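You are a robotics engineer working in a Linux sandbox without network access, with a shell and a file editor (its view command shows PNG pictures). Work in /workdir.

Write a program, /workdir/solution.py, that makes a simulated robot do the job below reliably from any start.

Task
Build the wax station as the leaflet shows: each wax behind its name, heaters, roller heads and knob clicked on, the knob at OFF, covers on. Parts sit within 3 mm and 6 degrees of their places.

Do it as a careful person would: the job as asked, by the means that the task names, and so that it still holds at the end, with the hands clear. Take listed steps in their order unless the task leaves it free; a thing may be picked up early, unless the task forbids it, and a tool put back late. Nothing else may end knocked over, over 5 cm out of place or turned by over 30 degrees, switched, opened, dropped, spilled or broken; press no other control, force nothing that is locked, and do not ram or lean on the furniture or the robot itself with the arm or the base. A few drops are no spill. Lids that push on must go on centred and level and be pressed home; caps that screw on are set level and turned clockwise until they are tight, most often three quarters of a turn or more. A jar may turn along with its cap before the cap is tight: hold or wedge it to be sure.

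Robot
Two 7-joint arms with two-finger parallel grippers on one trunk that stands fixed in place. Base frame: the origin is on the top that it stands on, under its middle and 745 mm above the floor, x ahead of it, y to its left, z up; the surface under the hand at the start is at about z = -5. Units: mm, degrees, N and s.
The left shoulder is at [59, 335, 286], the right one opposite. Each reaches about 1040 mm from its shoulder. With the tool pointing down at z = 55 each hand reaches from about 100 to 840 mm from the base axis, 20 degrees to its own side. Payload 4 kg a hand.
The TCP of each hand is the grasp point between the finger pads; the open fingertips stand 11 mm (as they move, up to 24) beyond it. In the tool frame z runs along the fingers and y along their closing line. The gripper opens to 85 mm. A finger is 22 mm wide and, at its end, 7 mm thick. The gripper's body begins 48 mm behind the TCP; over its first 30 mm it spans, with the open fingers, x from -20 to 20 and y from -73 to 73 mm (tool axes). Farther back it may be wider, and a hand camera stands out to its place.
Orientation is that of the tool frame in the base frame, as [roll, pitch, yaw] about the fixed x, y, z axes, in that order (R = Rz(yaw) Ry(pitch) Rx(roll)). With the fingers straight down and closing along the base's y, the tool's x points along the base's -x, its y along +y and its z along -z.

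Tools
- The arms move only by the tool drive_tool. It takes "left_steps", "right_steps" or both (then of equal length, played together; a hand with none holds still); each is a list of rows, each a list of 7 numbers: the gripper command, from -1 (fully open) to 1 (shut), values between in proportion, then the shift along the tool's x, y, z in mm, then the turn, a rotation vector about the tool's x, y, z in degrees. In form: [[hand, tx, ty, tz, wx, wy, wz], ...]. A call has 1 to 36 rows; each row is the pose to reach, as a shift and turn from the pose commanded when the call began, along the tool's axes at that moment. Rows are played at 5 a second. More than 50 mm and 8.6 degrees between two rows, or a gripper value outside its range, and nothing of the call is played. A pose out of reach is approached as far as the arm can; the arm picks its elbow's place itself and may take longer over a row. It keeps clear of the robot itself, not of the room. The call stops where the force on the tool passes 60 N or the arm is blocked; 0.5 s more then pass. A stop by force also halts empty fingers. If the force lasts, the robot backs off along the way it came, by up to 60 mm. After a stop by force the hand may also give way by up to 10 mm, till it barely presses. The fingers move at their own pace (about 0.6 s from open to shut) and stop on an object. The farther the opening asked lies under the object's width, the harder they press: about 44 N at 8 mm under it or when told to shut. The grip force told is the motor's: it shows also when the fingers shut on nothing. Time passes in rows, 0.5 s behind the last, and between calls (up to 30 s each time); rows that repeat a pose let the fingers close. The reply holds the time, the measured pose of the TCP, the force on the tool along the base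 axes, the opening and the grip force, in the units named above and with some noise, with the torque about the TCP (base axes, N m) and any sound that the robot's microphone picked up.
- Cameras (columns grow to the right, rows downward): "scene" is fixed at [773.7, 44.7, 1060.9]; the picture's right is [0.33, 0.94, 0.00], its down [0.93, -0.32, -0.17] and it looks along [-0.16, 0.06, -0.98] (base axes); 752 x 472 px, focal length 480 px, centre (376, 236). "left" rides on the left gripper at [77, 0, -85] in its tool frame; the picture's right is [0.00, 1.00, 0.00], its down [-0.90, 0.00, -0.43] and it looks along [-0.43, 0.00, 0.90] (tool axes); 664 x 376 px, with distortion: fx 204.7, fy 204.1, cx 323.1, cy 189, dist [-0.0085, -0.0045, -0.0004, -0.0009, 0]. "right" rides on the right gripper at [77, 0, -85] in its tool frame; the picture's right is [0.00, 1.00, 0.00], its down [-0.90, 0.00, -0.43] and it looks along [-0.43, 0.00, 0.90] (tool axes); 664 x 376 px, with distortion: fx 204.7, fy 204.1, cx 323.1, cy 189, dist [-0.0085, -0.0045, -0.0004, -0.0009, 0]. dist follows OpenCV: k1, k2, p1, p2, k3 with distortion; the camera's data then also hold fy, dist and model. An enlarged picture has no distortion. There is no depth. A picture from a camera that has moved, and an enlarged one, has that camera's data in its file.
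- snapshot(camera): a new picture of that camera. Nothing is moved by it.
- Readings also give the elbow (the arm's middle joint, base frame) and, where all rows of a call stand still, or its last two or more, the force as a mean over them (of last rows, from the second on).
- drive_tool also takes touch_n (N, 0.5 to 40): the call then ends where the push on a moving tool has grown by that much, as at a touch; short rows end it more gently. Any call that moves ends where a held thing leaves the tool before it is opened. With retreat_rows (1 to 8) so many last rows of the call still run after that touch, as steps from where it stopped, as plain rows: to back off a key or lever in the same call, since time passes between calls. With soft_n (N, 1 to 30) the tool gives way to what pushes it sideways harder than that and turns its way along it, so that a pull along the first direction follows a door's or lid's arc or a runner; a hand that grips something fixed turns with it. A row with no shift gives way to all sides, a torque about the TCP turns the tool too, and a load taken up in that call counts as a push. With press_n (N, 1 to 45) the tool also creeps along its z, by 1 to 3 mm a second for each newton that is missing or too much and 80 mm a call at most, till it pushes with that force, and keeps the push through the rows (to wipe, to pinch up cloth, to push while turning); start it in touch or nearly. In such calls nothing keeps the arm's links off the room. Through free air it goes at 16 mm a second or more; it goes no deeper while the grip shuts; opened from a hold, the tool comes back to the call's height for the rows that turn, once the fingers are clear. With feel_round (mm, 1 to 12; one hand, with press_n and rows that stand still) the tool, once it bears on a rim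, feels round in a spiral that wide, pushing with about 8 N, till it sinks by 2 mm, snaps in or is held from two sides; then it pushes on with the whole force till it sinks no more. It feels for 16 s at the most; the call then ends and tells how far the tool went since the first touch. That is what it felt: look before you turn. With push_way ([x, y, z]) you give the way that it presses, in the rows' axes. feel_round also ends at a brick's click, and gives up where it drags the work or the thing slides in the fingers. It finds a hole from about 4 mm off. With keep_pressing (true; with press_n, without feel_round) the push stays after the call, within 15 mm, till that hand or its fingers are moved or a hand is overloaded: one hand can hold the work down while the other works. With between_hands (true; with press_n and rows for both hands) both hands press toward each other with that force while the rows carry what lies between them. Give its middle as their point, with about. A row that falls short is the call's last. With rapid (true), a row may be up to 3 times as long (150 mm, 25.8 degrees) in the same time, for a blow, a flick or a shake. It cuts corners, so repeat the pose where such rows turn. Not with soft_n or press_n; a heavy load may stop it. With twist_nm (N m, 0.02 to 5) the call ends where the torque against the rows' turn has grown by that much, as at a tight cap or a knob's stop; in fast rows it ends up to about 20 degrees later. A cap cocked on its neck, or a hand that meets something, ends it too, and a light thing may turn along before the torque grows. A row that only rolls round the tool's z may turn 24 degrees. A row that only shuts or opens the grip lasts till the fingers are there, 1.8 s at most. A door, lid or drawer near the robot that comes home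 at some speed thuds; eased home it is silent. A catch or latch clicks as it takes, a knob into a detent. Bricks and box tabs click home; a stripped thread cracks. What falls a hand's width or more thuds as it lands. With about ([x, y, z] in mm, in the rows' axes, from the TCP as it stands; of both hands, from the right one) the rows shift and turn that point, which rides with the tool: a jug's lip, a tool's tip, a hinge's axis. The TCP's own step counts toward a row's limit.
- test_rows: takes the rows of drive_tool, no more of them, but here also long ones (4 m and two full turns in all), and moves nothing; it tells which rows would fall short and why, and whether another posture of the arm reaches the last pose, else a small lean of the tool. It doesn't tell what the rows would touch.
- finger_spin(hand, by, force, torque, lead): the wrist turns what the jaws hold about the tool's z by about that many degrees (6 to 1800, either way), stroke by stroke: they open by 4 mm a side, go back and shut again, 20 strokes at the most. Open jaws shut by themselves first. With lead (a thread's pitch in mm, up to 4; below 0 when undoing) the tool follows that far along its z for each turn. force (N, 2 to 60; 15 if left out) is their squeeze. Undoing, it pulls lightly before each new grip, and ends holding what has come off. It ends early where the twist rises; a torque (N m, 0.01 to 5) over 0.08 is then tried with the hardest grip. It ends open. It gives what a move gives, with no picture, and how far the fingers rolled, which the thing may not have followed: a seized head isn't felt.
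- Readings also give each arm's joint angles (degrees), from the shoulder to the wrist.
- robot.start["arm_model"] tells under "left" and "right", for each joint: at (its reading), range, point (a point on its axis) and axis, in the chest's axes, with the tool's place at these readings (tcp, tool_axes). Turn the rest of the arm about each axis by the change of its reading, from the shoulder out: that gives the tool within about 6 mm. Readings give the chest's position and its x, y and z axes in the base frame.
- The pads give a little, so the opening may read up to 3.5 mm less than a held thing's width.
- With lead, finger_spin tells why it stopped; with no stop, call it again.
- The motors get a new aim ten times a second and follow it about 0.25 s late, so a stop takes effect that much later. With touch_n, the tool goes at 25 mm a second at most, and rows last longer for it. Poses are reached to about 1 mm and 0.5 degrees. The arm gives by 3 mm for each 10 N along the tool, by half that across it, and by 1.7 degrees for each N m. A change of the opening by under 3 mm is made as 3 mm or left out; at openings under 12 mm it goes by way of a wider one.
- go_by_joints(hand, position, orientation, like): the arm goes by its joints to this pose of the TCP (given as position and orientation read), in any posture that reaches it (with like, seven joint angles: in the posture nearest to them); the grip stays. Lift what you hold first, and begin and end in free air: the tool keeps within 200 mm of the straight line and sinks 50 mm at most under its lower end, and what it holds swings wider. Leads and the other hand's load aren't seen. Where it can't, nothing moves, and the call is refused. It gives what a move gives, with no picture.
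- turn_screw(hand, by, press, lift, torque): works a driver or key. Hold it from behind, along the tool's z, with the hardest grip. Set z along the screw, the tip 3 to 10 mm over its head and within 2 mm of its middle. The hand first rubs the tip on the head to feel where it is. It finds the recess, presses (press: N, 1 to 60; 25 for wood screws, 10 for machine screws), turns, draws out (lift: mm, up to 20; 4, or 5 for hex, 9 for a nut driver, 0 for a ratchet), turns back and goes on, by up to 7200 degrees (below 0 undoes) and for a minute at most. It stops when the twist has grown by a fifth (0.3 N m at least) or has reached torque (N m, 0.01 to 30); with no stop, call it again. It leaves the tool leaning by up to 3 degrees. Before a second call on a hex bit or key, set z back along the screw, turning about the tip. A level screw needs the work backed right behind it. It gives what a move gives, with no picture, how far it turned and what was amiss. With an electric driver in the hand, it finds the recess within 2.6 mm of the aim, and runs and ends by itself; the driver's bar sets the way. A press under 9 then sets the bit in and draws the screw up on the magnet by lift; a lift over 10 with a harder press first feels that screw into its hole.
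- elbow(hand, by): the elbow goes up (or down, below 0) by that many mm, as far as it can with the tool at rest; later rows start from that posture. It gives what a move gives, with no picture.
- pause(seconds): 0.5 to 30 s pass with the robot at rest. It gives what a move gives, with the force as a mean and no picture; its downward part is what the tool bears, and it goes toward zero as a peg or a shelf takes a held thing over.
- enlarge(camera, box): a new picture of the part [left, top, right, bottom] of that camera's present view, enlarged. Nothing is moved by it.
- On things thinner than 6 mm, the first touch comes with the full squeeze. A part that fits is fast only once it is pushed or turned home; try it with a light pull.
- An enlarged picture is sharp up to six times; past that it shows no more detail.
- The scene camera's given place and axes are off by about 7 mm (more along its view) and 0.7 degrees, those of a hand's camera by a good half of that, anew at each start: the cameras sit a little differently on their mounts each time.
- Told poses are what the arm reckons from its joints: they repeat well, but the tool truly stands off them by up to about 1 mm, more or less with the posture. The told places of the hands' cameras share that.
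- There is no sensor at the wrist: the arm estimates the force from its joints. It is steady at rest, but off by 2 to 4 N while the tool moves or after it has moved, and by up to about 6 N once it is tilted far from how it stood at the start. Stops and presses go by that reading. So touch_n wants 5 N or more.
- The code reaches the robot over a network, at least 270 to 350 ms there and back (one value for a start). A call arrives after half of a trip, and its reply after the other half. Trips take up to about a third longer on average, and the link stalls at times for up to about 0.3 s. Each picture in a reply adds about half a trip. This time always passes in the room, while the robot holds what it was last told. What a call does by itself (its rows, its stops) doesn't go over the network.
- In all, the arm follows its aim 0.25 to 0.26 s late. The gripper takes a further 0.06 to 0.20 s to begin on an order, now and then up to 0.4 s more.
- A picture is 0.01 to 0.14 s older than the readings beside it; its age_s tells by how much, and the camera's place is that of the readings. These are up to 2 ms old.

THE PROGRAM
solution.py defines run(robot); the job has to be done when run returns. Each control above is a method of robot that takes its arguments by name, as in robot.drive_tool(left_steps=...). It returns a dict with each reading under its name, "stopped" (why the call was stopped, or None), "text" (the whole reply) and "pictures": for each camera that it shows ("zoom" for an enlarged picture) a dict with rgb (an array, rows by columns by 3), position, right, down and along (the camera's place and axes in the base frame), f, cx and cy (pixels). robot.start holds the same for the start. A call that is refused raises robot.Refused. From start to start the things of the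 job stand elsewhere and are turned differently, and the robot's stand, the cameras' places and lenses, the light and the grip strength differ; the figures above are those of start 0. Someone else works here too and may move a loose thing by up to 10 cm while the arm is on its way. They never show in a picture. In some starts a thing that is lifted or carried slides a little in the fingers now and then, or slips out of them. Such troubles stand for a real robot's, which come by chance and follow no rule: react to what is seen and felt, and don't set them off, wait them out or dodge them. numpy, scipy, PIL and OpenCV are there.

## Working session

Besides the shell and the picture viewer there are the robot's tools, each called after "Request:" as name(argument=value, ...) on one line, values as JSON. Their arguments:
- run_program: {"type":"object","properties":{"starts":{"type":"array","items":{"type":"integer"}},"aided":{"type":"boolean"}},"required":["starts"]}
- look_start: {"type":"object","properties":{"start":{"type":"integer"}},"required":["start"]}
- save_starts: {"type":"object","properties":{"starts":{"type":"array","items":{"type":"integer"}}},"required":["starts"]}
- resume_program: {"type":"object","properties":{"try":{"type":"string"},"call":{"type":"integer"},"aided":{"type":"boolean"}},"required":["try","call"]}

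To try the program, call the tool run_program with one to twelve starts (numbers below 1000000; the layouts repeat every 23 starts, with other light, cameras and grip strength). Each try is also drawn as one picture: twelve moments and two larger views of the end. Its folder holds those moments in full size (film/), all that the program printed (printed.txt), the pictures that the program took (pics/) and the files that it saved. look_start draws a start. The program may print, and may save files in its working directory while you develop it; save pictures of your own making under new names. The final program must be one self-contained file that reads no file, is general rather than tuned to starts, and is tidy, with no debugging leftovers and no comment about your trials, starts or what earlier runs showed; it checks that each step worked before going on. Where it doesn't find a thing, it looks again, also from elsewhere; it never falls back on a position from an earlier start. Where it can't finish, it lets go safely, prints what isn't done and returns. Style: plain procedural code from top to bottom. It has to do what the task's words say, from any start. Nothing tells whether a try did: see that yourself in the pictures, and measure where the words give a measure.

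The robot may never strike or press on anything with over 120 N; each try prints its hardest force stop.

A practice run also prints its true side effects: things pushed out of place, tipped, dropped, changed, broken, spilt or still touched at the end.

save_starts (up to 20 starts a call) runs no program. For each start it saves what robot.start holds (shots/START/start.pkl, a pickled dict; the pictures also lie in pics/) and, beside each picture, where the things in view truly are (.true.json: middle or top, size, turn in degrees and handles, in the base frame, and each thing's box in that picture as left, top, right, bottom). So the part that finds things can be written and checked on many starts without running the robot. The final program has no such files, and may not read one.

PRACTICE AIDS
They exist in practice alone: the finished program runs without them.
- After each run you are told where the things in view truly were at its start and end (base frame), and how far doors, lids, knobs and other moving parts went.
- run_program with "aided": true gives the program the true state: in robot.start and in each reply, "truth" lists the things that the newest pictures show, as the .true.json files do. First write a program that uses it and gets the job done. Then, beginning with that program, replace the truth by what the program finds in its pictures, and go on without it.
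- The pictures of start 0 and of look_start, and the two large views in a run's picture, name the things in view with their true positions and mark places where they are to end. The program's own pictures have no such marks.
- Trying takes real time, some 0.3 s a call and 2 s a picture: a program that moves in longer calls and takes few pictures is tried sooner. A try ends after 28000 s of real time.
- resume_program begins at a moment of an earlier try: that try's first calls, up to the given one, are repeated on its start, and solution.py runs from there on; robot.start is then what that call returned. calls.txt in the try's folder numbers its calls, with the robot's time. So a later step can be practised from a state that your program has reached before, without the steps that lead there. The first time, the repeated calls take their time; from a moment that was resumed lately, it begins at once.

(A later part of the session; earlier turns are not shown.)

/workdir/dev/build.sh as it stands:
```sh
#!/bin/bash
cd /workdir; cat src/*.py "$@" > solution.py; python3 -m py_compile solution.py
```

```bash
cd /workdir && cat dev/x_opt.py && cat dev/trace.py && cat dev/an.py
```

```text
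MAXT=10

# ---- development only ----
import pickle, time, os, traceback
np.set_printoptions(precision=2,suppress=True,linewidth=170)
VIEWS=[];TAG=['']
_look=look
def look(job,camera,point,radius):
    v=_look(job,camera,point,radius);v.update(camera=camera,tool=None if camera=='scene' else tool_of(job,camera));v['n']=len(VIEWS);v['tag']=TAG[0];v['call']=NCALL[0]
    k={a:v[a] for a in('told','pose','f','centre','blockers','tint','camera','tool','n','tag','call')}
    k['png']=cv2.imencode('.png',v['rgb'])[1];k['width']={h:opening_of(job,h) for h in HANDS}
    k['state']=pickle.dumps({**{a:job[a] for a in job if a not in('robot','reading','views','cameras')},'held':{h:H and dict(H,first_seen=None) for h,H in job['held'].items()}})
    VIEWS.append(k);return v
_call=call;NCALL=[0];CALLS=open('mycalls.txt','w')
def call(job,control,**kw):
    r=_call(job,control,**kw);NCALL[0]+=1
    h=kw.get('hand') or ('left' if 'left_steps' in kw else 'right' if 'right_steps' in kw else None)
    if h and h+'_position' in r:
        ex={k:v for k,v in r.items() if not k.startswith(('left_','right_','chest','text','truth','pictures','time_s','stopped ')) and 'joints allow' not in k and v is not None}
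        print(NCALL[0],r['time_s'],control,h,len(kw.get(h+'_steps',[])),{k:v for k,v in kw.items() if 'steps' not in k and k!='hand'},r[h+'_position'],r[h+'_orientation'],'F',r[h+'_wrist_force'],'w',r[h+'_width'],'j',np.round(r[h+'_joint angles']).astype(int).tolist(),ex or '',file=CALLS,flush=True)
    else: print(NCALL[0],control,kw if control!='test_rows' else '','view',len(VIEWS),file=CALLS,flush=True)
    return r
def dump(job):
    pickle.dump(dict(views=VIEWS,job={a:job[a] for a in job if a not in('robot','views')}),open('log.pkl','wb'))
DBG=open('debug.txt','w');T0=time.time();JOB=[None]
def DEBUG(*a):
    t=JOB[0]['reading']['time_s'] if JOB[0] else 0
    print(f'c{NCALL[0]} v{len(VIEWS)-1} t{t:.0f} r{time.time()-T0:.0f}',*[round(float(x),2) if isinstance(x,(float,np.floating)) else '['+' '.join('%.1f'%y for y in x.ravel())+']' if isinstance(x,np.ndarray) else x for x in a],file=DBG,flush=True)
_new_job=new_job
def new_job(robot):
    JOB[0]=_new_job(robot);return JOB[0]
import builtins
TROUBLES=[0];MAXT=99
def print(*a,**k):
    builtins.print(*a,**k)
    if 'file' not in k and str(a[0]).strip():
        DEBUG('!!',*a);TROUBLES[0]+=1
        if TROUBLES[0]>MAXT: raise SystemError('too many troubles')
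_work_on=work_on
def work_on(job,seats):
    pickle.dump({a:job[a] for a in job if a!='robot'},open(f'state{NCALL[0]}.pkl','wb'));return _work_on(job,seats)
RESUME=None
def resumed(robot):
    job=JOB[0]=pickle.load(open('/workdir/runs/%s/state%d.pkl'%RESUME,'rb'));job['robot']=robot;NCALL[0]=RESUME[1]
    job.setdefault('tint',dict.fromkeys(CAMERAS,np.ones(3)))
    for p in job['parts']:
        p.setdefault('tried',[]);p.setdefault('missed',0)
    for a,b in zip(sum(job['steps'],[]),sum(new_seats(job['dock'],WAXES),[])): 
        a['offset']=b['offset'];a.setdefault('home',False)
        if a['part']: a['part']['pose']=seat_pose(a)
    for seats in job['steps']: fill(job,seats)
    recover(job)
    for hand in HANDS: rest(job,hand)
_run=run
def run(robot):
    try: (resumed if RESUME else _run)(robot)
    except Exception: traceback.print_exc(file=DBG);DBG.flush();builtins.print('CRASH')
    finally: dump(JOB[0])
# usage: an.py run-prefix [context]  prints only the unusual lines of debug.txt
import sys,re,glob
import numpy as np
ctx=int(sys.argv[2]) if len(sys.argv)>2 else 0
for d in sorted(glob.glob(f'/workdir/runs/{sys.argv[1]}*')):
    try: L=[re.sub(r' r\d+ ',' ',l.rstrip()) for l in open(d+'/debug.txt')]
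    except OSError: continue
    print('==',d.split('/')[-1],L[0][L[0].find(' ['):] if "['honey', 'rose', 'aloe', 'azure']" not in L[0] else '');show=set();began=False
    for i,l in enumerate(L):
        w=l.split();A=[np.array(x.split(),float) for x in re.findall(r'\[([-\d. ]+)\]',l)]
        k=w[3] if len(w)>3 else ''
        bad=False
        if not re.match(r'c\d+ v',l): bad=True
        elif k=='!!':
            bad=True
            if 'built' not in l: show|=set(range(i-ctx,i))
        elif k=='PLAN': began=True;bad=w[4]=='move' or float(re.search(r'(left|right) ([\d.]+)',l)[2])>55
        elif k=='check': bad=float(w[-1])<.6 or abs(A[0]).max()>3
        elif k=='hold': bad=A[1].max()<4.8 or abs(A[0]).max()>2
        elif k=='dock': bad=float(w[-1])<.7 or abs(A[0]).max()>2.2
        elif k=='seat': bad=abs(A[0]).max()>1.3 and float(w[-1])>.6
        elif k=='touch': bad=A[0][2]>8 or abs(A[0][:2]).max()>1.5 or A[0][2]<-1.6
        elif k=='sits': bad=float(w[-2])<.56 or abs(A[0]).max()>1.5 or float(w[-1])<.8
        elif k=='slid': bad=abs(A[0]).max()>1.2 or A[1].max()<4.8
        elif k in('felt','neighbour','note'): bad=True
        elif k=='top': bad=(w[5]=='45' and w[-1]=='0') or abs(A[0]).max()>3
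        elif k=='pointer': bad=abs(A[0]).max()>3.5
        elif k=='pressed' or i==0: pass
        else: bad=(began and float(w[-1])>.45) or .49<float(w[-1])<.64
        if bad: show.add(i)
    for i in sorted(show): print(L[i].replace('Trying again, as ','')[:130])
```

```bash
cd /workdir && dev/build.sh dev/trace.py dev/x_opt.py && echo built
```

```text
built
```

Request:
run_program(starts=[44,33,25,28,36,42])

```text
start 44: the program ran to its end; ended at 1308 s after 630 calls; force stops 0; side effects: none; picture: runs/029_start44/film.png
truly, at the start (base frame, mm): honey wax cartridge middle [224.0, 270.0, 51.0], turned -55.0 degrees; roller cover middle [560.0, 296.0, 33.0], turned 96.0 degrees; rose wax cartridge middle [362.0, 471.0, 51.0], turned 82.0 degrees; roller cover middle [550.0, 387.0, 33.0], turned 96.0 degrees; aloe wax cartridge middle [327.0, 392.0, 59.0], turned 162.0 degrees; roller cover middle [495.0, 289.0, 33.0], turned 96.0 degrees; azure wax cartridge middle [605.0, 426.0, 51.0], turned 99.0 degrees; roller cover middle [485.0, 380.0, 33.0], turned 96.0 degrees; cartridge heater middle [477.0, -206.0, 45.0], turned 96.0 degrees; roller head middle [611.0, -192.0, 14.0], turned 96.0 degrees; cartridge heater middle [487.0, -297.0, 45.0], turned 96.0 degrees; roller head middle [621.0, -283.0, 14.0], turned 96.0 degrees; cartridge heater middle [398.0, -195.0, 21.0], turned -34.0 degrees; roller head middle [547.0, -199.0, 14.0], turned 96.0 degrees; cartridge heater middle [419.0, -315.0, 21.0], turned -84.0 degrees; roller head middle [556.0, -290.0, 14.0], turned 96.0 degrees
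truly, at the end (base frame, mm): honey wax cartridge middle [495.0, -90.0, 91.0], turned -84.0 degrees; roller cover middle [471.0, 136.0, 138.0], turned 96.0 degrees; rose wax cartridge middle [488.0, -14.0, 91.0], turned 96.0 degrees; roller cover middle [481.0, 61.0, 138.0], turned 96.0 degrees; aloe wax cartridge middle [480.0, 61.0, 91.0], turned 96.0 degrees; roller cover middle [487.0, -15.0, 138.0], turned 96.0 degrees; azure wax cartridge middle [472.0, 136.0, 91.0], turned -84.0 degrees; roller cover middle [496.0, -91.0, 138.0], turned -84.0 degrees; cartridge heater middle [479.0, 61.0, 65.0], turned 96.0 degrees; roller head middle [495.0, -90.0, 151.0], turned 96.0 degrees; cartridge heater middle [471.0, 137.0, 65.0], turned 96.0 degrees; roller head middle [488.0, -14.0, 151.0], turned 96.0 degrees; cartridge heater middle [487.0, -14.0, 65.0], turned 96.0 degrees; roller head middle [480.0, 61.0, 151.0], turned 96.0 degrees; cartridge heater middle [495.0, -90.0, 65.0], turned 96.0 degrees; roller head middle [472.0, 136.0, 151.0], turned 96.0 degrees
Trying again, as the heater slipped out of the fingers.
Trying again, as the azure wax slipped out of the fingers.
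The wax station is built.

start 33: the program ran to its end; ended at 1199 s after 586 calls; force stops 0; side effects: none; picture: runs/029_start33/film.png
truly, at the start (base frame, mm): honey wax cartridge middle [285.0, 265.0, 9.0], turned -85.0 degrees; roller cover middle [586.0, 286.0, 36.0], turned 95.0 degrees; rose wax cartridge middle [442.0, 484.0, 53.0], turned -51.0 degrees; roller cover middle [578.0, 378.0, 36.0], turned 95.0 degrees; aloe wax cartridge middle [342.0, 373.0, 61.0], turned 179.0 degrees; roller cover middle [521.0, 281.0, 36.0], turned 95.0 degrees; azure wax cartridge middle [293.0, 181.0, 9.0], turned -85.0 degrees; roller cover middle [514.0, 372.0, 36.0], turned 95.0 degrees; cartridge heater middle [493.0, -213.0, 47.0], turned 95.0 degrees; roller head middle [632.0, -193.0, 16.0], turned -95.0 degrees; cartridge heater middle [501.0, -305.0, 47.0], turned 95.0 degrees; roller head middle [645.0, -305.0, 16.0], turned 60.0 degrees; cartridge heater middle [418.0, -220.0, 47.0], turned 95.0 degrees; roller head middle [563.0, -208.0, 16.0], turned 95.0 degrees; cartridge heater middle [426.0, -311.0, 47.0], turned 95.0 degrees; roller head middle [571.0, -299.0, 16.0], turned 95.0 degrees
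truly, at the end (base frame, mm): honey wax cartridge middle [515.0, -98.0, 93.0], turned 95.0 degrees; roller cover middle [496.0, 128.0, 141.0], turned -85.0 degrees; rose wax cartridge middle [508.0, -23.0, 93.0], turned -85.0 degrees; roller cover middle [501.0, 52.0, 141.0], turned -85.0 degrees; aloe wax cartridge middle [502.0, 53.0, 93.0], turned 95.0 degrees; roller cover middle [508.0, -22.0, 141.0], turned -85.0 degrees; azure wax cartridge middle [495.0, 129.0, 93.0], turned 95.0 degrees; roller cover middle [514.0, -99.0, 141.0], turned 95.0 degrees; cartridge heater middle [508.0, -22.0, 67.0], turned 95.0 degrees; roller head middle [515.0, -98.0, 153.0], turned -85.0 degrees; cartridge heater middle [501.0, 54.0, 67.0], turned 95.0 degrees; roller head middle [508.0, -23.0, 154.0], turned 95.0 degrees; cartridge heater middle [495.0, 129.0, 67.0], turned 95.0 degrees; roller head middle [502.0, 53.0, 153.0], turned 95.0 degrees; cartridge heater middle [514.0, -98.0, 67.0], turned 95.0 degrees; roller head middle [495.0, 129.0, 153.0], turned 94.0 degrees
Trying again, as the knob is not where it was.
The wax station is built.

start 25: the program ran to its end; ended at 897 s after 465 calls; force stops 0; side effects: none; picture: runs/029_start25/film.png
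truly, at the start (base frame, mm): honey wax cartridge middle [332.0, 317.0, 52.0], turned -15.0 degrees; roller cover middle [627.0, 175.0, 34.0], turned 84.0 degrees; rose wax cartridge middle [414.0, 114.0, 60.0], turned 156.0 degrees; roller cover middle [636.0, 267.0, 34.0], turned 84.0 degrees; aloe wax cartridge middle [439.0, 201.0, 60.0], turned 106.0 degrees; roller cover middle [562.0, 182.0, 34.0], turned 84.0 degrees; azure wax cartridge middle [493.0, 300.0, 60.0], turned -58.0 degrees; roller cover middle [571.0, 274.0, 34.0], turned 84.0 degrees; cartridge heater middle [442.0, -298.0, 46.0], turned 84.0 degrees; roller head middle [576.0, -312.0, 15.0], turned 84.0 degrees; cartridge heater middle [432.0, -390.0, 46.0], turned 84.0 degrees; roller head middle [567.0, -404.0, 15.0], turned 84.0 degrees; cartridge heater middle [367.0, -290.0, 46.0], turned 84.0 degrees; roller head middle [511.0, -305.0, 15.0], turned 84.0 degrees; cartridge heater middle [358.0, -382.0, 46.0], turned 84.0 degrees; roller head middle [496.0, -379.0, 15.0], turned -103.0 degrees
truly, at the end (base frame, mm): honey wax cartridge middle [484.0, -189.0, 92.0], turned 84.0 degrees; roller cover middle [508.0, 37.0, 139.0], turned -96.0 degrees; rose wax cartridge middle [492.0, -113.0, 92.0], turned 84.0 degrees; roller cover middle [500.0, -38.0, 139.0], turned -96.0 degrees; aloe wax cartridge middle [500.0, -38.0, 92.0], turned 84.0 degrees; roller cover middle [493.0, -113.0, 139.0], turned -96.0 degrees; azure wax cartridge middle [508.0, 38.0, 92.0], turned -96.0 degrees; roller cover middle [484.0, -188.0, 139.0], turned -96.0 degrees; cartridge heater middle [508.0, 38.0, 66.0], turned 84.0 degrees; roller head middle [492.0, -113.0, 152.0], turned 83.0 degrees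; cartridge heater middle [500.0, -38.0, 66.0], turned 84.0 degrees; roller head middle [500.0, -38.0, 152.0], turned 84.0 degrees; cartridge heater middle [492.0, -113.0, 66.0], turned 84.0 degrees; roller head middle [509.0, 38.0, 152.0], turned 84.0 degrees; cartridge heater middle [484.0, -189.0, 66.0], turned 84.0 degrees; roller head middle [484.0, -189.0, 152.0], turned -96.0 degrees
The wax station is built.

start 28: the program ran to its end; ended at 937 s after 478 calls; force stops 0; side effects: none; picture: runs/029_start28/film.png
truly, at the start (base frame, mm): honey wax cartridge middle [275.0, 346.0, 47.0], turned 93.0 degrees; roller cover middle [593.0, 280.0, 29.0], turned 92.0 degrees; rose wax cartridge middle [458.0, 276.0, 55.0], turned 92.0 degrees; roller cover middle [590.0, 372.0, 29.0], turned 92.0 degrees; aloe wax cartridge middle [264.0, 268.0, 47.0], turned 113.0 degrees; roller cover middle [527.0, 293.0, 29.0], turned 91.0 degrees; azure wax cartridge middle [657.0, 284.0, 47.0], turned 50.0 degrees; roller cover middle [525.0, 370.0, 29.0], turned 92.0 degrees; cartridge heater middle [472.0, -214.0, 41.0], turned 92.0 degrees; roller head middle [607.0, -210.0, 10.0], turned 92.0 degrees; cartridge heater middle [474.0, -306.0, 41.0], turned 92.0 degrees; roller head middle [609.0, -302.0, 10.0], turned 92.0 degrees; cartridge heater middle [397.0, -216.0, 41.0], turned 92.0 degrees; roller head middle [542.0, -212.0, 10.0], turned 92.0 degrees; cartridge heater middle [399.0, -308.0, 41.0], turned 92.0 degrees; roller head middle [544.0, -304.0, 10.0], turned 92.0 degrees
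truly, at the end (base frame, mm): honey wax cartridge middle [499.0, -99.0, 87.0], turned 91.0 degrees; roller cover middle [493.0, 129.0, 135.0], turned 91.0 degrees; rose wax cartridge middle [497.0, -24.0, 87.0], turned 92.0 degrees; roller cover middle [495.0, 52.0, 135.0], turned 91.0 degrees; aloe wax cartridge middle [496.0, 53.0, 87.0], turned 91.0 degrees; roller cover middle [497.0, -25.0, 135.0], turned -88.0 degrees; azure wax cartridge middle [492.0, 128.0, 87.0], turned 91.0 degrees; roller cover middle [499.0, -100.0, 135.0], turned -89.0 degrees; cartridge heater middle [495.0, 53.0, 61.0], turned 91.0 degrees; roller head middle [499.0, -99.0, 147.0], turned 91.0 degrees; cartridge heater middle [493.0, 129.0, 61.0], turned 92.0 degrees; roller head middle [497.0, -24.0, 147.0], turned 92.0 degrees; cartridge heater middle [497.0, -23.0, 61.0], turned 92.0 degrees; roller head middle [496.0, 53.0, 147.0], turned 91.0 degrees; cartridge heater middle [499.0, -99.0, 61.0], turned 92.0 degrees; roller head middle [492.0, 128.0, 147.0], turned 91.0 degrees
The wax station is built.

start 36: the program ran to its end; ended at 1046 s after 522 calls; force stops 0; side effects: none; picture: runs/029_start36/film.png
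truly, at the start (base frame, mm): honey wax cartridge middle [365.0, 151.0, 62.0], turned -171.0 degrees; roller cover middle [599.0, 175.0, 36.0], turned 93.0 degrees; rose wax cartridge middle [478.0, 298.0, 62.0], turned -66.0 degrees; roller cover middle [595.0, 267.0, 36.0], turned 93.0 degrees; aloe wax cartridge middle [356.0, 296.0, 62.0], turned -88.0 degrees; roller cover middle [523.0, 156.0, 36.0], turned 161.0 degrees; azure wax cartridge middle [596.0, 82.0, 62.0], turned -135.0 degrees; roller cover middle [530.0, 264.0, 36.0], turned 93.0 degrees; cartridge heater middle [487.0, -320.0, 48.0], turned 93.0 degrees; roller head middle [622.0, -314.0, 17.0], turned 93.0 degrees; cartridge heater middle [491.0, -412.0, 48.0], turned 93.0 degrees; roller head middle [626.0, -406.0, 17.0], turned 93.0 degrees; cartridge heater middle [412.0, -324.0, 48.0], turned 93.0 degrees; roller head middle [557.0, -317.0, 17.0], turned 93.0 degrees; cartridge heater middle [416.0, -416.0, 48.0], turned 93.0 degrees; roller head middle [561.0, -409.0, 17.0], turned 93.0 degrees
truly, at the end (base frame, mm): honey wax cartridge middle [513.0, -205.0, 94.0], turned -87.0 degrees; roller cover middle [502.0, 20.0, 141.0], turned -87.0 degrees; rose wax cartridge middle [509.0, -130.0, 94.0], turned -88.0 degrees; roller cover middle [506.0, -55.0, 141.0], turned 93.0 degrees; aloe wax cartridge middle [505.0, -54.0, 94.0], turned 93.0 degrees; roller cover middle [513.0, -206.0, 141.0], turned 93.0 degrees; azure wax cartridge middle [502.0, 21.0, 94.0], turned -87.0 degrees; roller cover middle [509.0, -130.0, 141.0], turned 93.0 degrees; cartridge heater middle [502.0, 22.0, 68.0], turned 93.0 degrees; roller head middle [510.0, -130.0, 154.0], turned 92.0 degrees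; cartridge heater middle [505.0, -54.0, 68.0], turned 93.0 degrees; roller head middle [513.0, -205.0, 154.0], turned 92.0 degrees; cartridge heater middle [512.0, -206.0, 68.0], turned 93.0 degrees; roller head middle [502.0, 21.0, 154.0], turned 93.0 degrees; cartridge heater middle [509.0, -130.0, 68.0], turned 92.0 degrees; roller head middle [505.0, -54.0, 154.0], turned 93.0 degrees
Trying again, as the aloe wax slipped out of the fingers.
Trying again, as the aloe wax slipped out of the fingers.
The wax station is built.

start 42: the program ran to its end; ended at 1095 s after 543 calls; force stops 0; side effects: none; picture: runs/029_start42/film.png
truly, at the start (base frame, mm): honey wax cartridge middle [330.0, 309.0, 53.0], turned 69.0 degrees; roller cover middle [627.0, 187.0, 35.0], turned 86.0 degrees; rose wax cartridge middle [477.0, 247.0, 61.0], turned -34.0 degrees; roller cover middle [642.0, 288.0, 35.0], turned 35.0 degrees; aloe wax cartridge middle [293.0, 211.0, 53.0], turned -159.0 degrees; roller cover middle [562.0, 192.0, 35.0], turned 86.0 degrees; azure wax cartridge middle [337.0, 136.0, 53.0], turned 81.0 degrees; roller cover middle [569.0, 284.0, 35.0], turned 86.0 degrees; cartridge heater middle [469.0, -297.0, 23.0], turned -4.0 degrees; roller head middle [591.0, -301.0, 16.0], turned 86.0 degrees; cartridge heater middle [450.0, -383.0, 47.0], turned 86.0 degrees; roller head middle [576.0, -376.0, 16.0], turned 43.0 degrees; cartridge heater middle [382.0, -286.0, 47.0], turned 86.0 degrees; roller head middle [527.0, -297.0, 16.0], turned 86.0 degrees; cartridge heater middle [375.0, -378.0, 47.0], turned 86.0 degrees; roller head middle [520.0, -388.0, 16.0], turned 86.0 degrees
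truly, at the end (base frame, mm): honey wax cartridge middle [496.0, -180.0, 93.0], turned 86.0 degrees; roller cover middle [512.0, 46.0, 141.0], turned 86.0 degrees; rose wax cartridge middle [501.0, -105.0, 93.0], turned -94.0 degrees; roller cover middle [501.0, -106.0, 141.0], turned 86.0 degrees; aloe wax cartridge middle [507.0, -28.0, 93.0], turned -94.0 degrees; roller cover middle [496.0, -180.0, 141.0], turned -94.0 degrees; azure wax cartridge middle [512.0, 47.0, 93.0], turned 86.0 degrees; roller cover middle [507.0, -29.0, 141.0], turned -95.0 degrees; cartridge heater middle [496.0, -180.0, 67.0], turned 86.0 degrees; roller head middle [497.0, -180.0, 153.0], turned -95.0 degrees; cartridge heater middle [512.0, 47.0, 67.0], turned 86.0 degrees; roller head middle [507.0, -28.0, 153.0], turned 86.0 degrees; cartridge heater middle [507.0, -29.0, 67.0], turned 86.0 degrees; roller head middle [512.0, 47.0, 153.0], turned 86.0 degrees; cartridge heater middle [501.0, -105.0, 67.0], turned 86.0 degrees; roller head middle [501.0, -105.0, 153.0], turned 85.0 degrees
Trying again, as the heater is not where it was.
The wax station is built.
```

```bash
cd /workdir && python3 dev/an.py 029 1; python3 dev/m_knob.py runs/029_*
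```

```text
== 029_start25 
c98 v27 t216 check knob [-0.4 0.2 -0.3 -0.0 -0.0 -3.2] 0.88
c235 v62 t456 slid rose wax [0.3 0.3 -12.2 0.2 -0.1 -0.1] [3.9 3.7 5.8 4.4 4.5 4.4]
c237 v63 t459 slid rose wax [0.2 0.2 -12.0 0.2 -0.1 -0.1] [3.8 3.3 5.6 4.3 3.1 4.1]
c465 v124 t897 !! The wax station is built.
== 029_start28 
c164 v41 t342 slid heater [-0.1 -0.1 -5.1 -0.0 0.0 -0.2] [4.3 8.2 7.9 6.6 6.6 6.6]
c166 v42 t344 slid heater [-0.0 -0.1 -5.1 0.0 0.0 -0.2] [4.5 7.9 7.6 6.3 6.3 6.3]
c276 v68 t552 slid aloe wax [-0.4 -0.0 -5.0 0.1 0.2 -0.1] [4.1 5.9 5.5 4.5 4.5 4.5]
c278 v69 t554 slid aloe wax [-0.5 -0.1 -4.9 0.0 0.2 -0.1] [4.3 6.2 6.0 5.0 5.0 4.0]
c475 v123 t929 dock [2.3 0.5 -0.1 -0.0 0.0 0.0] 0.95
c478 v124 t936 !! The wax station is built.
== 029_start33 
c103 v27 t242 check knob [-0.5 -0.1 -0.2 0.0 0.0 -3.3] 0.89
c105 v28 t244 check knob [-0.1 -0.0 -0.1 -0.0 -0.0 0.3] 0.02
c105 v28 t244 !! the knob is not where it was.
c114 v33 t257 knob 0 [593.7 174.4 14.8] 0.08 1.04 0.8
c265 v71 t533 PLAN move honey wax right 61.08 [70, 70] 19 [-69.3 69.3 69.3] [211.3 100.3 -7.3 69.3 69.3 69.3]
c286 v76 t581 PLAN move honey wax left 123.2 [70, 70] 19 [-35.2 35.2 84.9] [92.8 100.2 -19.7 0.0 -0.0 -120.0]
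c329 v87 t677 PLAN move azure wax right 59.06 [70, 70] 19 [-69.3 69.3 69.3] [136.0 100.8 -7.3 69.2 69.3 69.3]
c350 v92 t724 PLAN move azure wax left 128.61 [70, 70] 19 [-35.2 35.2 84.9] [67.5 100.7 -19.6 0.0 -0.0 -119.9]
c543 v141 t1108 sits cover [-2.0 0.2 0.0 0.0 -0.0 -0.8] 0.63 1.0
c565 v147 t1152 sits cover [-2.1 -0.6 -0.1 -0.0 -0.0 0.0] 0.73 1.0
c577 v153 t1175 sits cover [-1.8 1.3 0.3 -0.1 -0.1 -0.3] 0.9 1.0
c586 v155 t1199 !! The wax station is built.
== 029_start36 
c84 v26 t171 PLAN fit knob off right 66.49 [39.0, 50] 14 [0.0 15.0 0.0]
c206 v56 t419 slid rose wax [-0.2 0.2 -6.2 0.1 0.0 -0.1] [4.8 6.2 5.9 4.5 4.3 4.6]
c208 v57 t421 slid rose wax [-0.2 0.4 -6.2 0.2 0.0 -0.1] [4.1 6.3 6.0 4.8 4.4 4.6]
c271 v73 t557 hold aloe wax [0.4 -0.1 -0.3 0.2 -0.1 -0.0] [7.7 6.9 6.5 5.2 5.2 4.6]
c273 v73 t561 !! the aloe wax slipped out of the fingers.
c284 v78 t579 aloe wax 1 [349.4 369.7 21.4] 89.84 1.03 0.85
c284 v78 t579 PLAN move aloe wax left 87.45 [44, 44] 28 [0.0 45.0 0.0] [218.0 100.7 -20.0 0.0 0.0 -30.2]
c309 v86 t632 hold aloe wax [-0.1 -0.7 0.1 -0.0 0.1 0.1] [8.2 7.3 7.0 5.7 5.8 5.8]
c311 v86 t637 !! the aloe wax slipped out of the fingers.
c322 v91 t654 aloe wax 0 [425.7 75.4 60.9] 0.02 0.98 0.78
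c462 v127 t926 slid cover [-0.0 0.0 -4.6 -0.0 -0.0 -0.2] [5.2 6.6 6.0 4.9 5.3 4.4]
c464 v128 t928 slid cover [0.0 0.1 -4.6 0.0 -0.1 -0.2] [5.6 6.0 5.7 4.4 4.5 4.2]
c503 v139 t1006 slid cover [0.3 -0.6 -6.2 -0.0 -0.2 0.1] [4.1 7.1 6.8 5.6 5.5 5.0]
c505 v140 t1009 slid cover [0.3 0.4 -6.2 0.0 -0.2 0.0] [3.6 7.0 6.8 5.4 5.2 4.1]
c510 v141 t1020 sits cover [-1.9 -0.3 0.1 -0.0 -0.0 -0.3] 0.72 1.0
c511 v142 t1020 sits cover [-2.0 -0.3 -0.1 -0.0 0.1 -0.1] 0.7 1.0
c522 v145 t1046 !! The wax station is built.
== 029_start42 
c104 v27 t237 check knob [0.0 -0.2 -0.2 -0.0 0.0 3.3] 0.89
c192 v47 t392 PLAN move heater right 131.41 [84, 84] 18 [-46.7 -46.7 -80.9] [-232.3 50.5 -19.5 0.0 -0.0 -59.9]
c197 v48 t405 check heater [2.1 0.2 -1.1 0.2 0.1 -0.0] 0.17
c197 v48 t405 !! the heater is not where it was.
c209 v53 t424 heater 1 [446.4 -369.1 23.0] 89.99 1.17 0.97
c209 v53 t424 PLAN move heater right 55.99 [84, 84] 30 [-80.2 -80.2 -61.5] [-278.5 12.9 -0.3 29.5 110.4 110.4]
c224 v58 t457 PLAN move heater left 130.14 [84, 84] 30 [-46.7 46.7 80.9] [-282.3 49.7 -19.5 0.0 0.0 -119.9]
c283 v72 t588 dock [0.6 -0.3 2.7 -0.0 -0.0 0.1] 0.78
c479 v121 t970 hold cover [2.1 -0.3 -1.2 0.1 -0.6 0.1] [5.9 6.0 6.1 4.8 5.4 4.9]
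c490 v124 t992 sits cover [-0.9 -0.2 -0.1 -0.0 0.0 -2.0] 0.64 1.0
c513 v130 t1039 sits cover [-0.5 -0.8 -0.1 -0.0 0.1 -1.7] 0.68 1.0
c543 v140 t1095 !! The wax station is built.
== 029_start44 
c133 v35 t291 hold heater [-0.3 0.1 0.0 0.3 0.2 -0.0] [9.0 8.2 7.9 6.6 6.7 6.7]
c135 v35 t295 !! the heater slipped out of the fingers.
c145 v40 t310 heater 0 [486.9 -298.2 43.6] 0.29 1.19 0.98
c158 v44 t339 slid heater [-0.1 0.0 -8.4 0.1 0.0 0.0] [2.6 8.0 7.7 6.4 6.4 6.4]
c160 v45 t341 slid heater [-0.1 0.0 -8.3 0.1 0.0 0.0] [3.2 8.3 8.0 6.7 6.7 6.7]
c187 v50 t388 PLAN move heater left 44.85 [84, 84] 30 [-69.3 -69.3 -69.3] [-224.7 99.7 -0.5 69.3 69.3 69.3]
c208 v55 t434 PLAN move heater right 113.25 [84, 84] 30 [-35.2 35.2 84.9] [-82.2 99.9 -19.7 0.0 -0.0 120.1]
c251 v65 t523 PLAN move heater left 61.25 [14, 20] None [5.6 -114.5 -116.5] [-284.7 63.1 0.2 -0.4 -127.1 -127.1]
c278 v71 t590 heater 1 [414.3 -277.6 20.4] 90.32 1.17 0.99
c278 v71 t590 PLAN move heater left 123.84 [84, 84] 30 [-46.7 46.7 80.9] [-282.3 49.2 -19.2 -0.0 0.0 -119.9]
c340 v85 t734 slid rose wax [-0.2 -0.1 -2.6 -0.1 0.0 -0.0] [5.6 6.8 6.5 5.2 4.2 3.4]
c342 v86 t736 slid rose wax [-0.3 -0.1 -2.4 -0.0 0.1 -0.0] [5.6 6.5 6.2 4.9 4.0 3.4]
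c355 v90 t762 hold azure wax [0.2 0.3 0.3 0.7 -0.0 -0.0] [7.8 7.0 6.7 5.5 5.3 5.4]
c357 v90 t766 !! the azure wax slipped out of the fingers.
c367 v95 t782 azure wax 1 [593.6 505.3 18.1] 90.29 0.97 0.78
c411 v107 t879 PLAN move azure wax left 95.36 [44, 44] 28 [68.9 -0.0 166.3] [367.3 49.5 -20.5 0.0 -0.0 179.9]
c447 v117 t957 touch [0.8 -0.2 -2.1 -0.0 -0.1 0.1]
c598 v156 t1243 sits cover [-0.4 -2.1 0.1 0.0 -0.1 -0.6] 0.79 1.0
c630 v166 t1308 !! The wax station is built.
029_start25 v121 [ 0.2  0.  -0.1  1.3] 0.71 v115 [ 0.3 -0.4 -0.2  0.1] 0.75 v103 [ 0.2 -0.2 -0.2  0.6] 0.79 ['top press 45 [-0.2 0.0 0.0 -0.1 0.0 -0.0] 1']
029_start28 v115 [ 0.1 -0.3 -0.  -0.9] 0.77 v80 [ 0.1 -0.1 -0.1  0.9] 0.76 v97 [-0.5  0.1 -0.   3.3] 0.72 ['top press 30 [0.6 -0.4 -0.3 0.2 -0.1 -0.3] 1']
029_start33 v92 [ 0.3  0.5  0.  -0.9] 0.89 v103 [ 0.2 -0.  -0.   1.6] 0.79 v150 [-0.1 -0.1 -0.   2.5] 0.71 ['top press 30 [0.8 -0.5 0.4 0.3 -0.0 -0.1] 1']
029_start36 v66 [-0.1 -0.1  0.1  0.5] 0.83 v83 [-0.5  0.6 -0.   1.3] 0.78 v119 [ 0.1 -0.2 -0.4 -1.1] 0.88 ['top press 30 [-0.5 -0.2 0.6 -0.0 -0.1 -0.0] 1']
029_start42 v113 [ 0.1 -0.4 -0.1  2.4] 0.64 v131 [-0.  -0.3 -0.1  0.4] 0.74 v87 [  1.    0.3  -0.1 -12.3] 0.72 ['top press 30 [-1.1 0.1 0.5 0.1 0.1 -0.1] 1']
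029_start44 v157 [ 0.  -0.5 -0.1  1. ] 0.77 v122 [ 0.2 -0.1 -0.1  1. ] 0.75 v95 [ 0.1 -0.1 -0.   2.6] 0.72 ['top press 30 [-0.2 0.1 -0.1 0.1 -0.1 0.2] 1']
```

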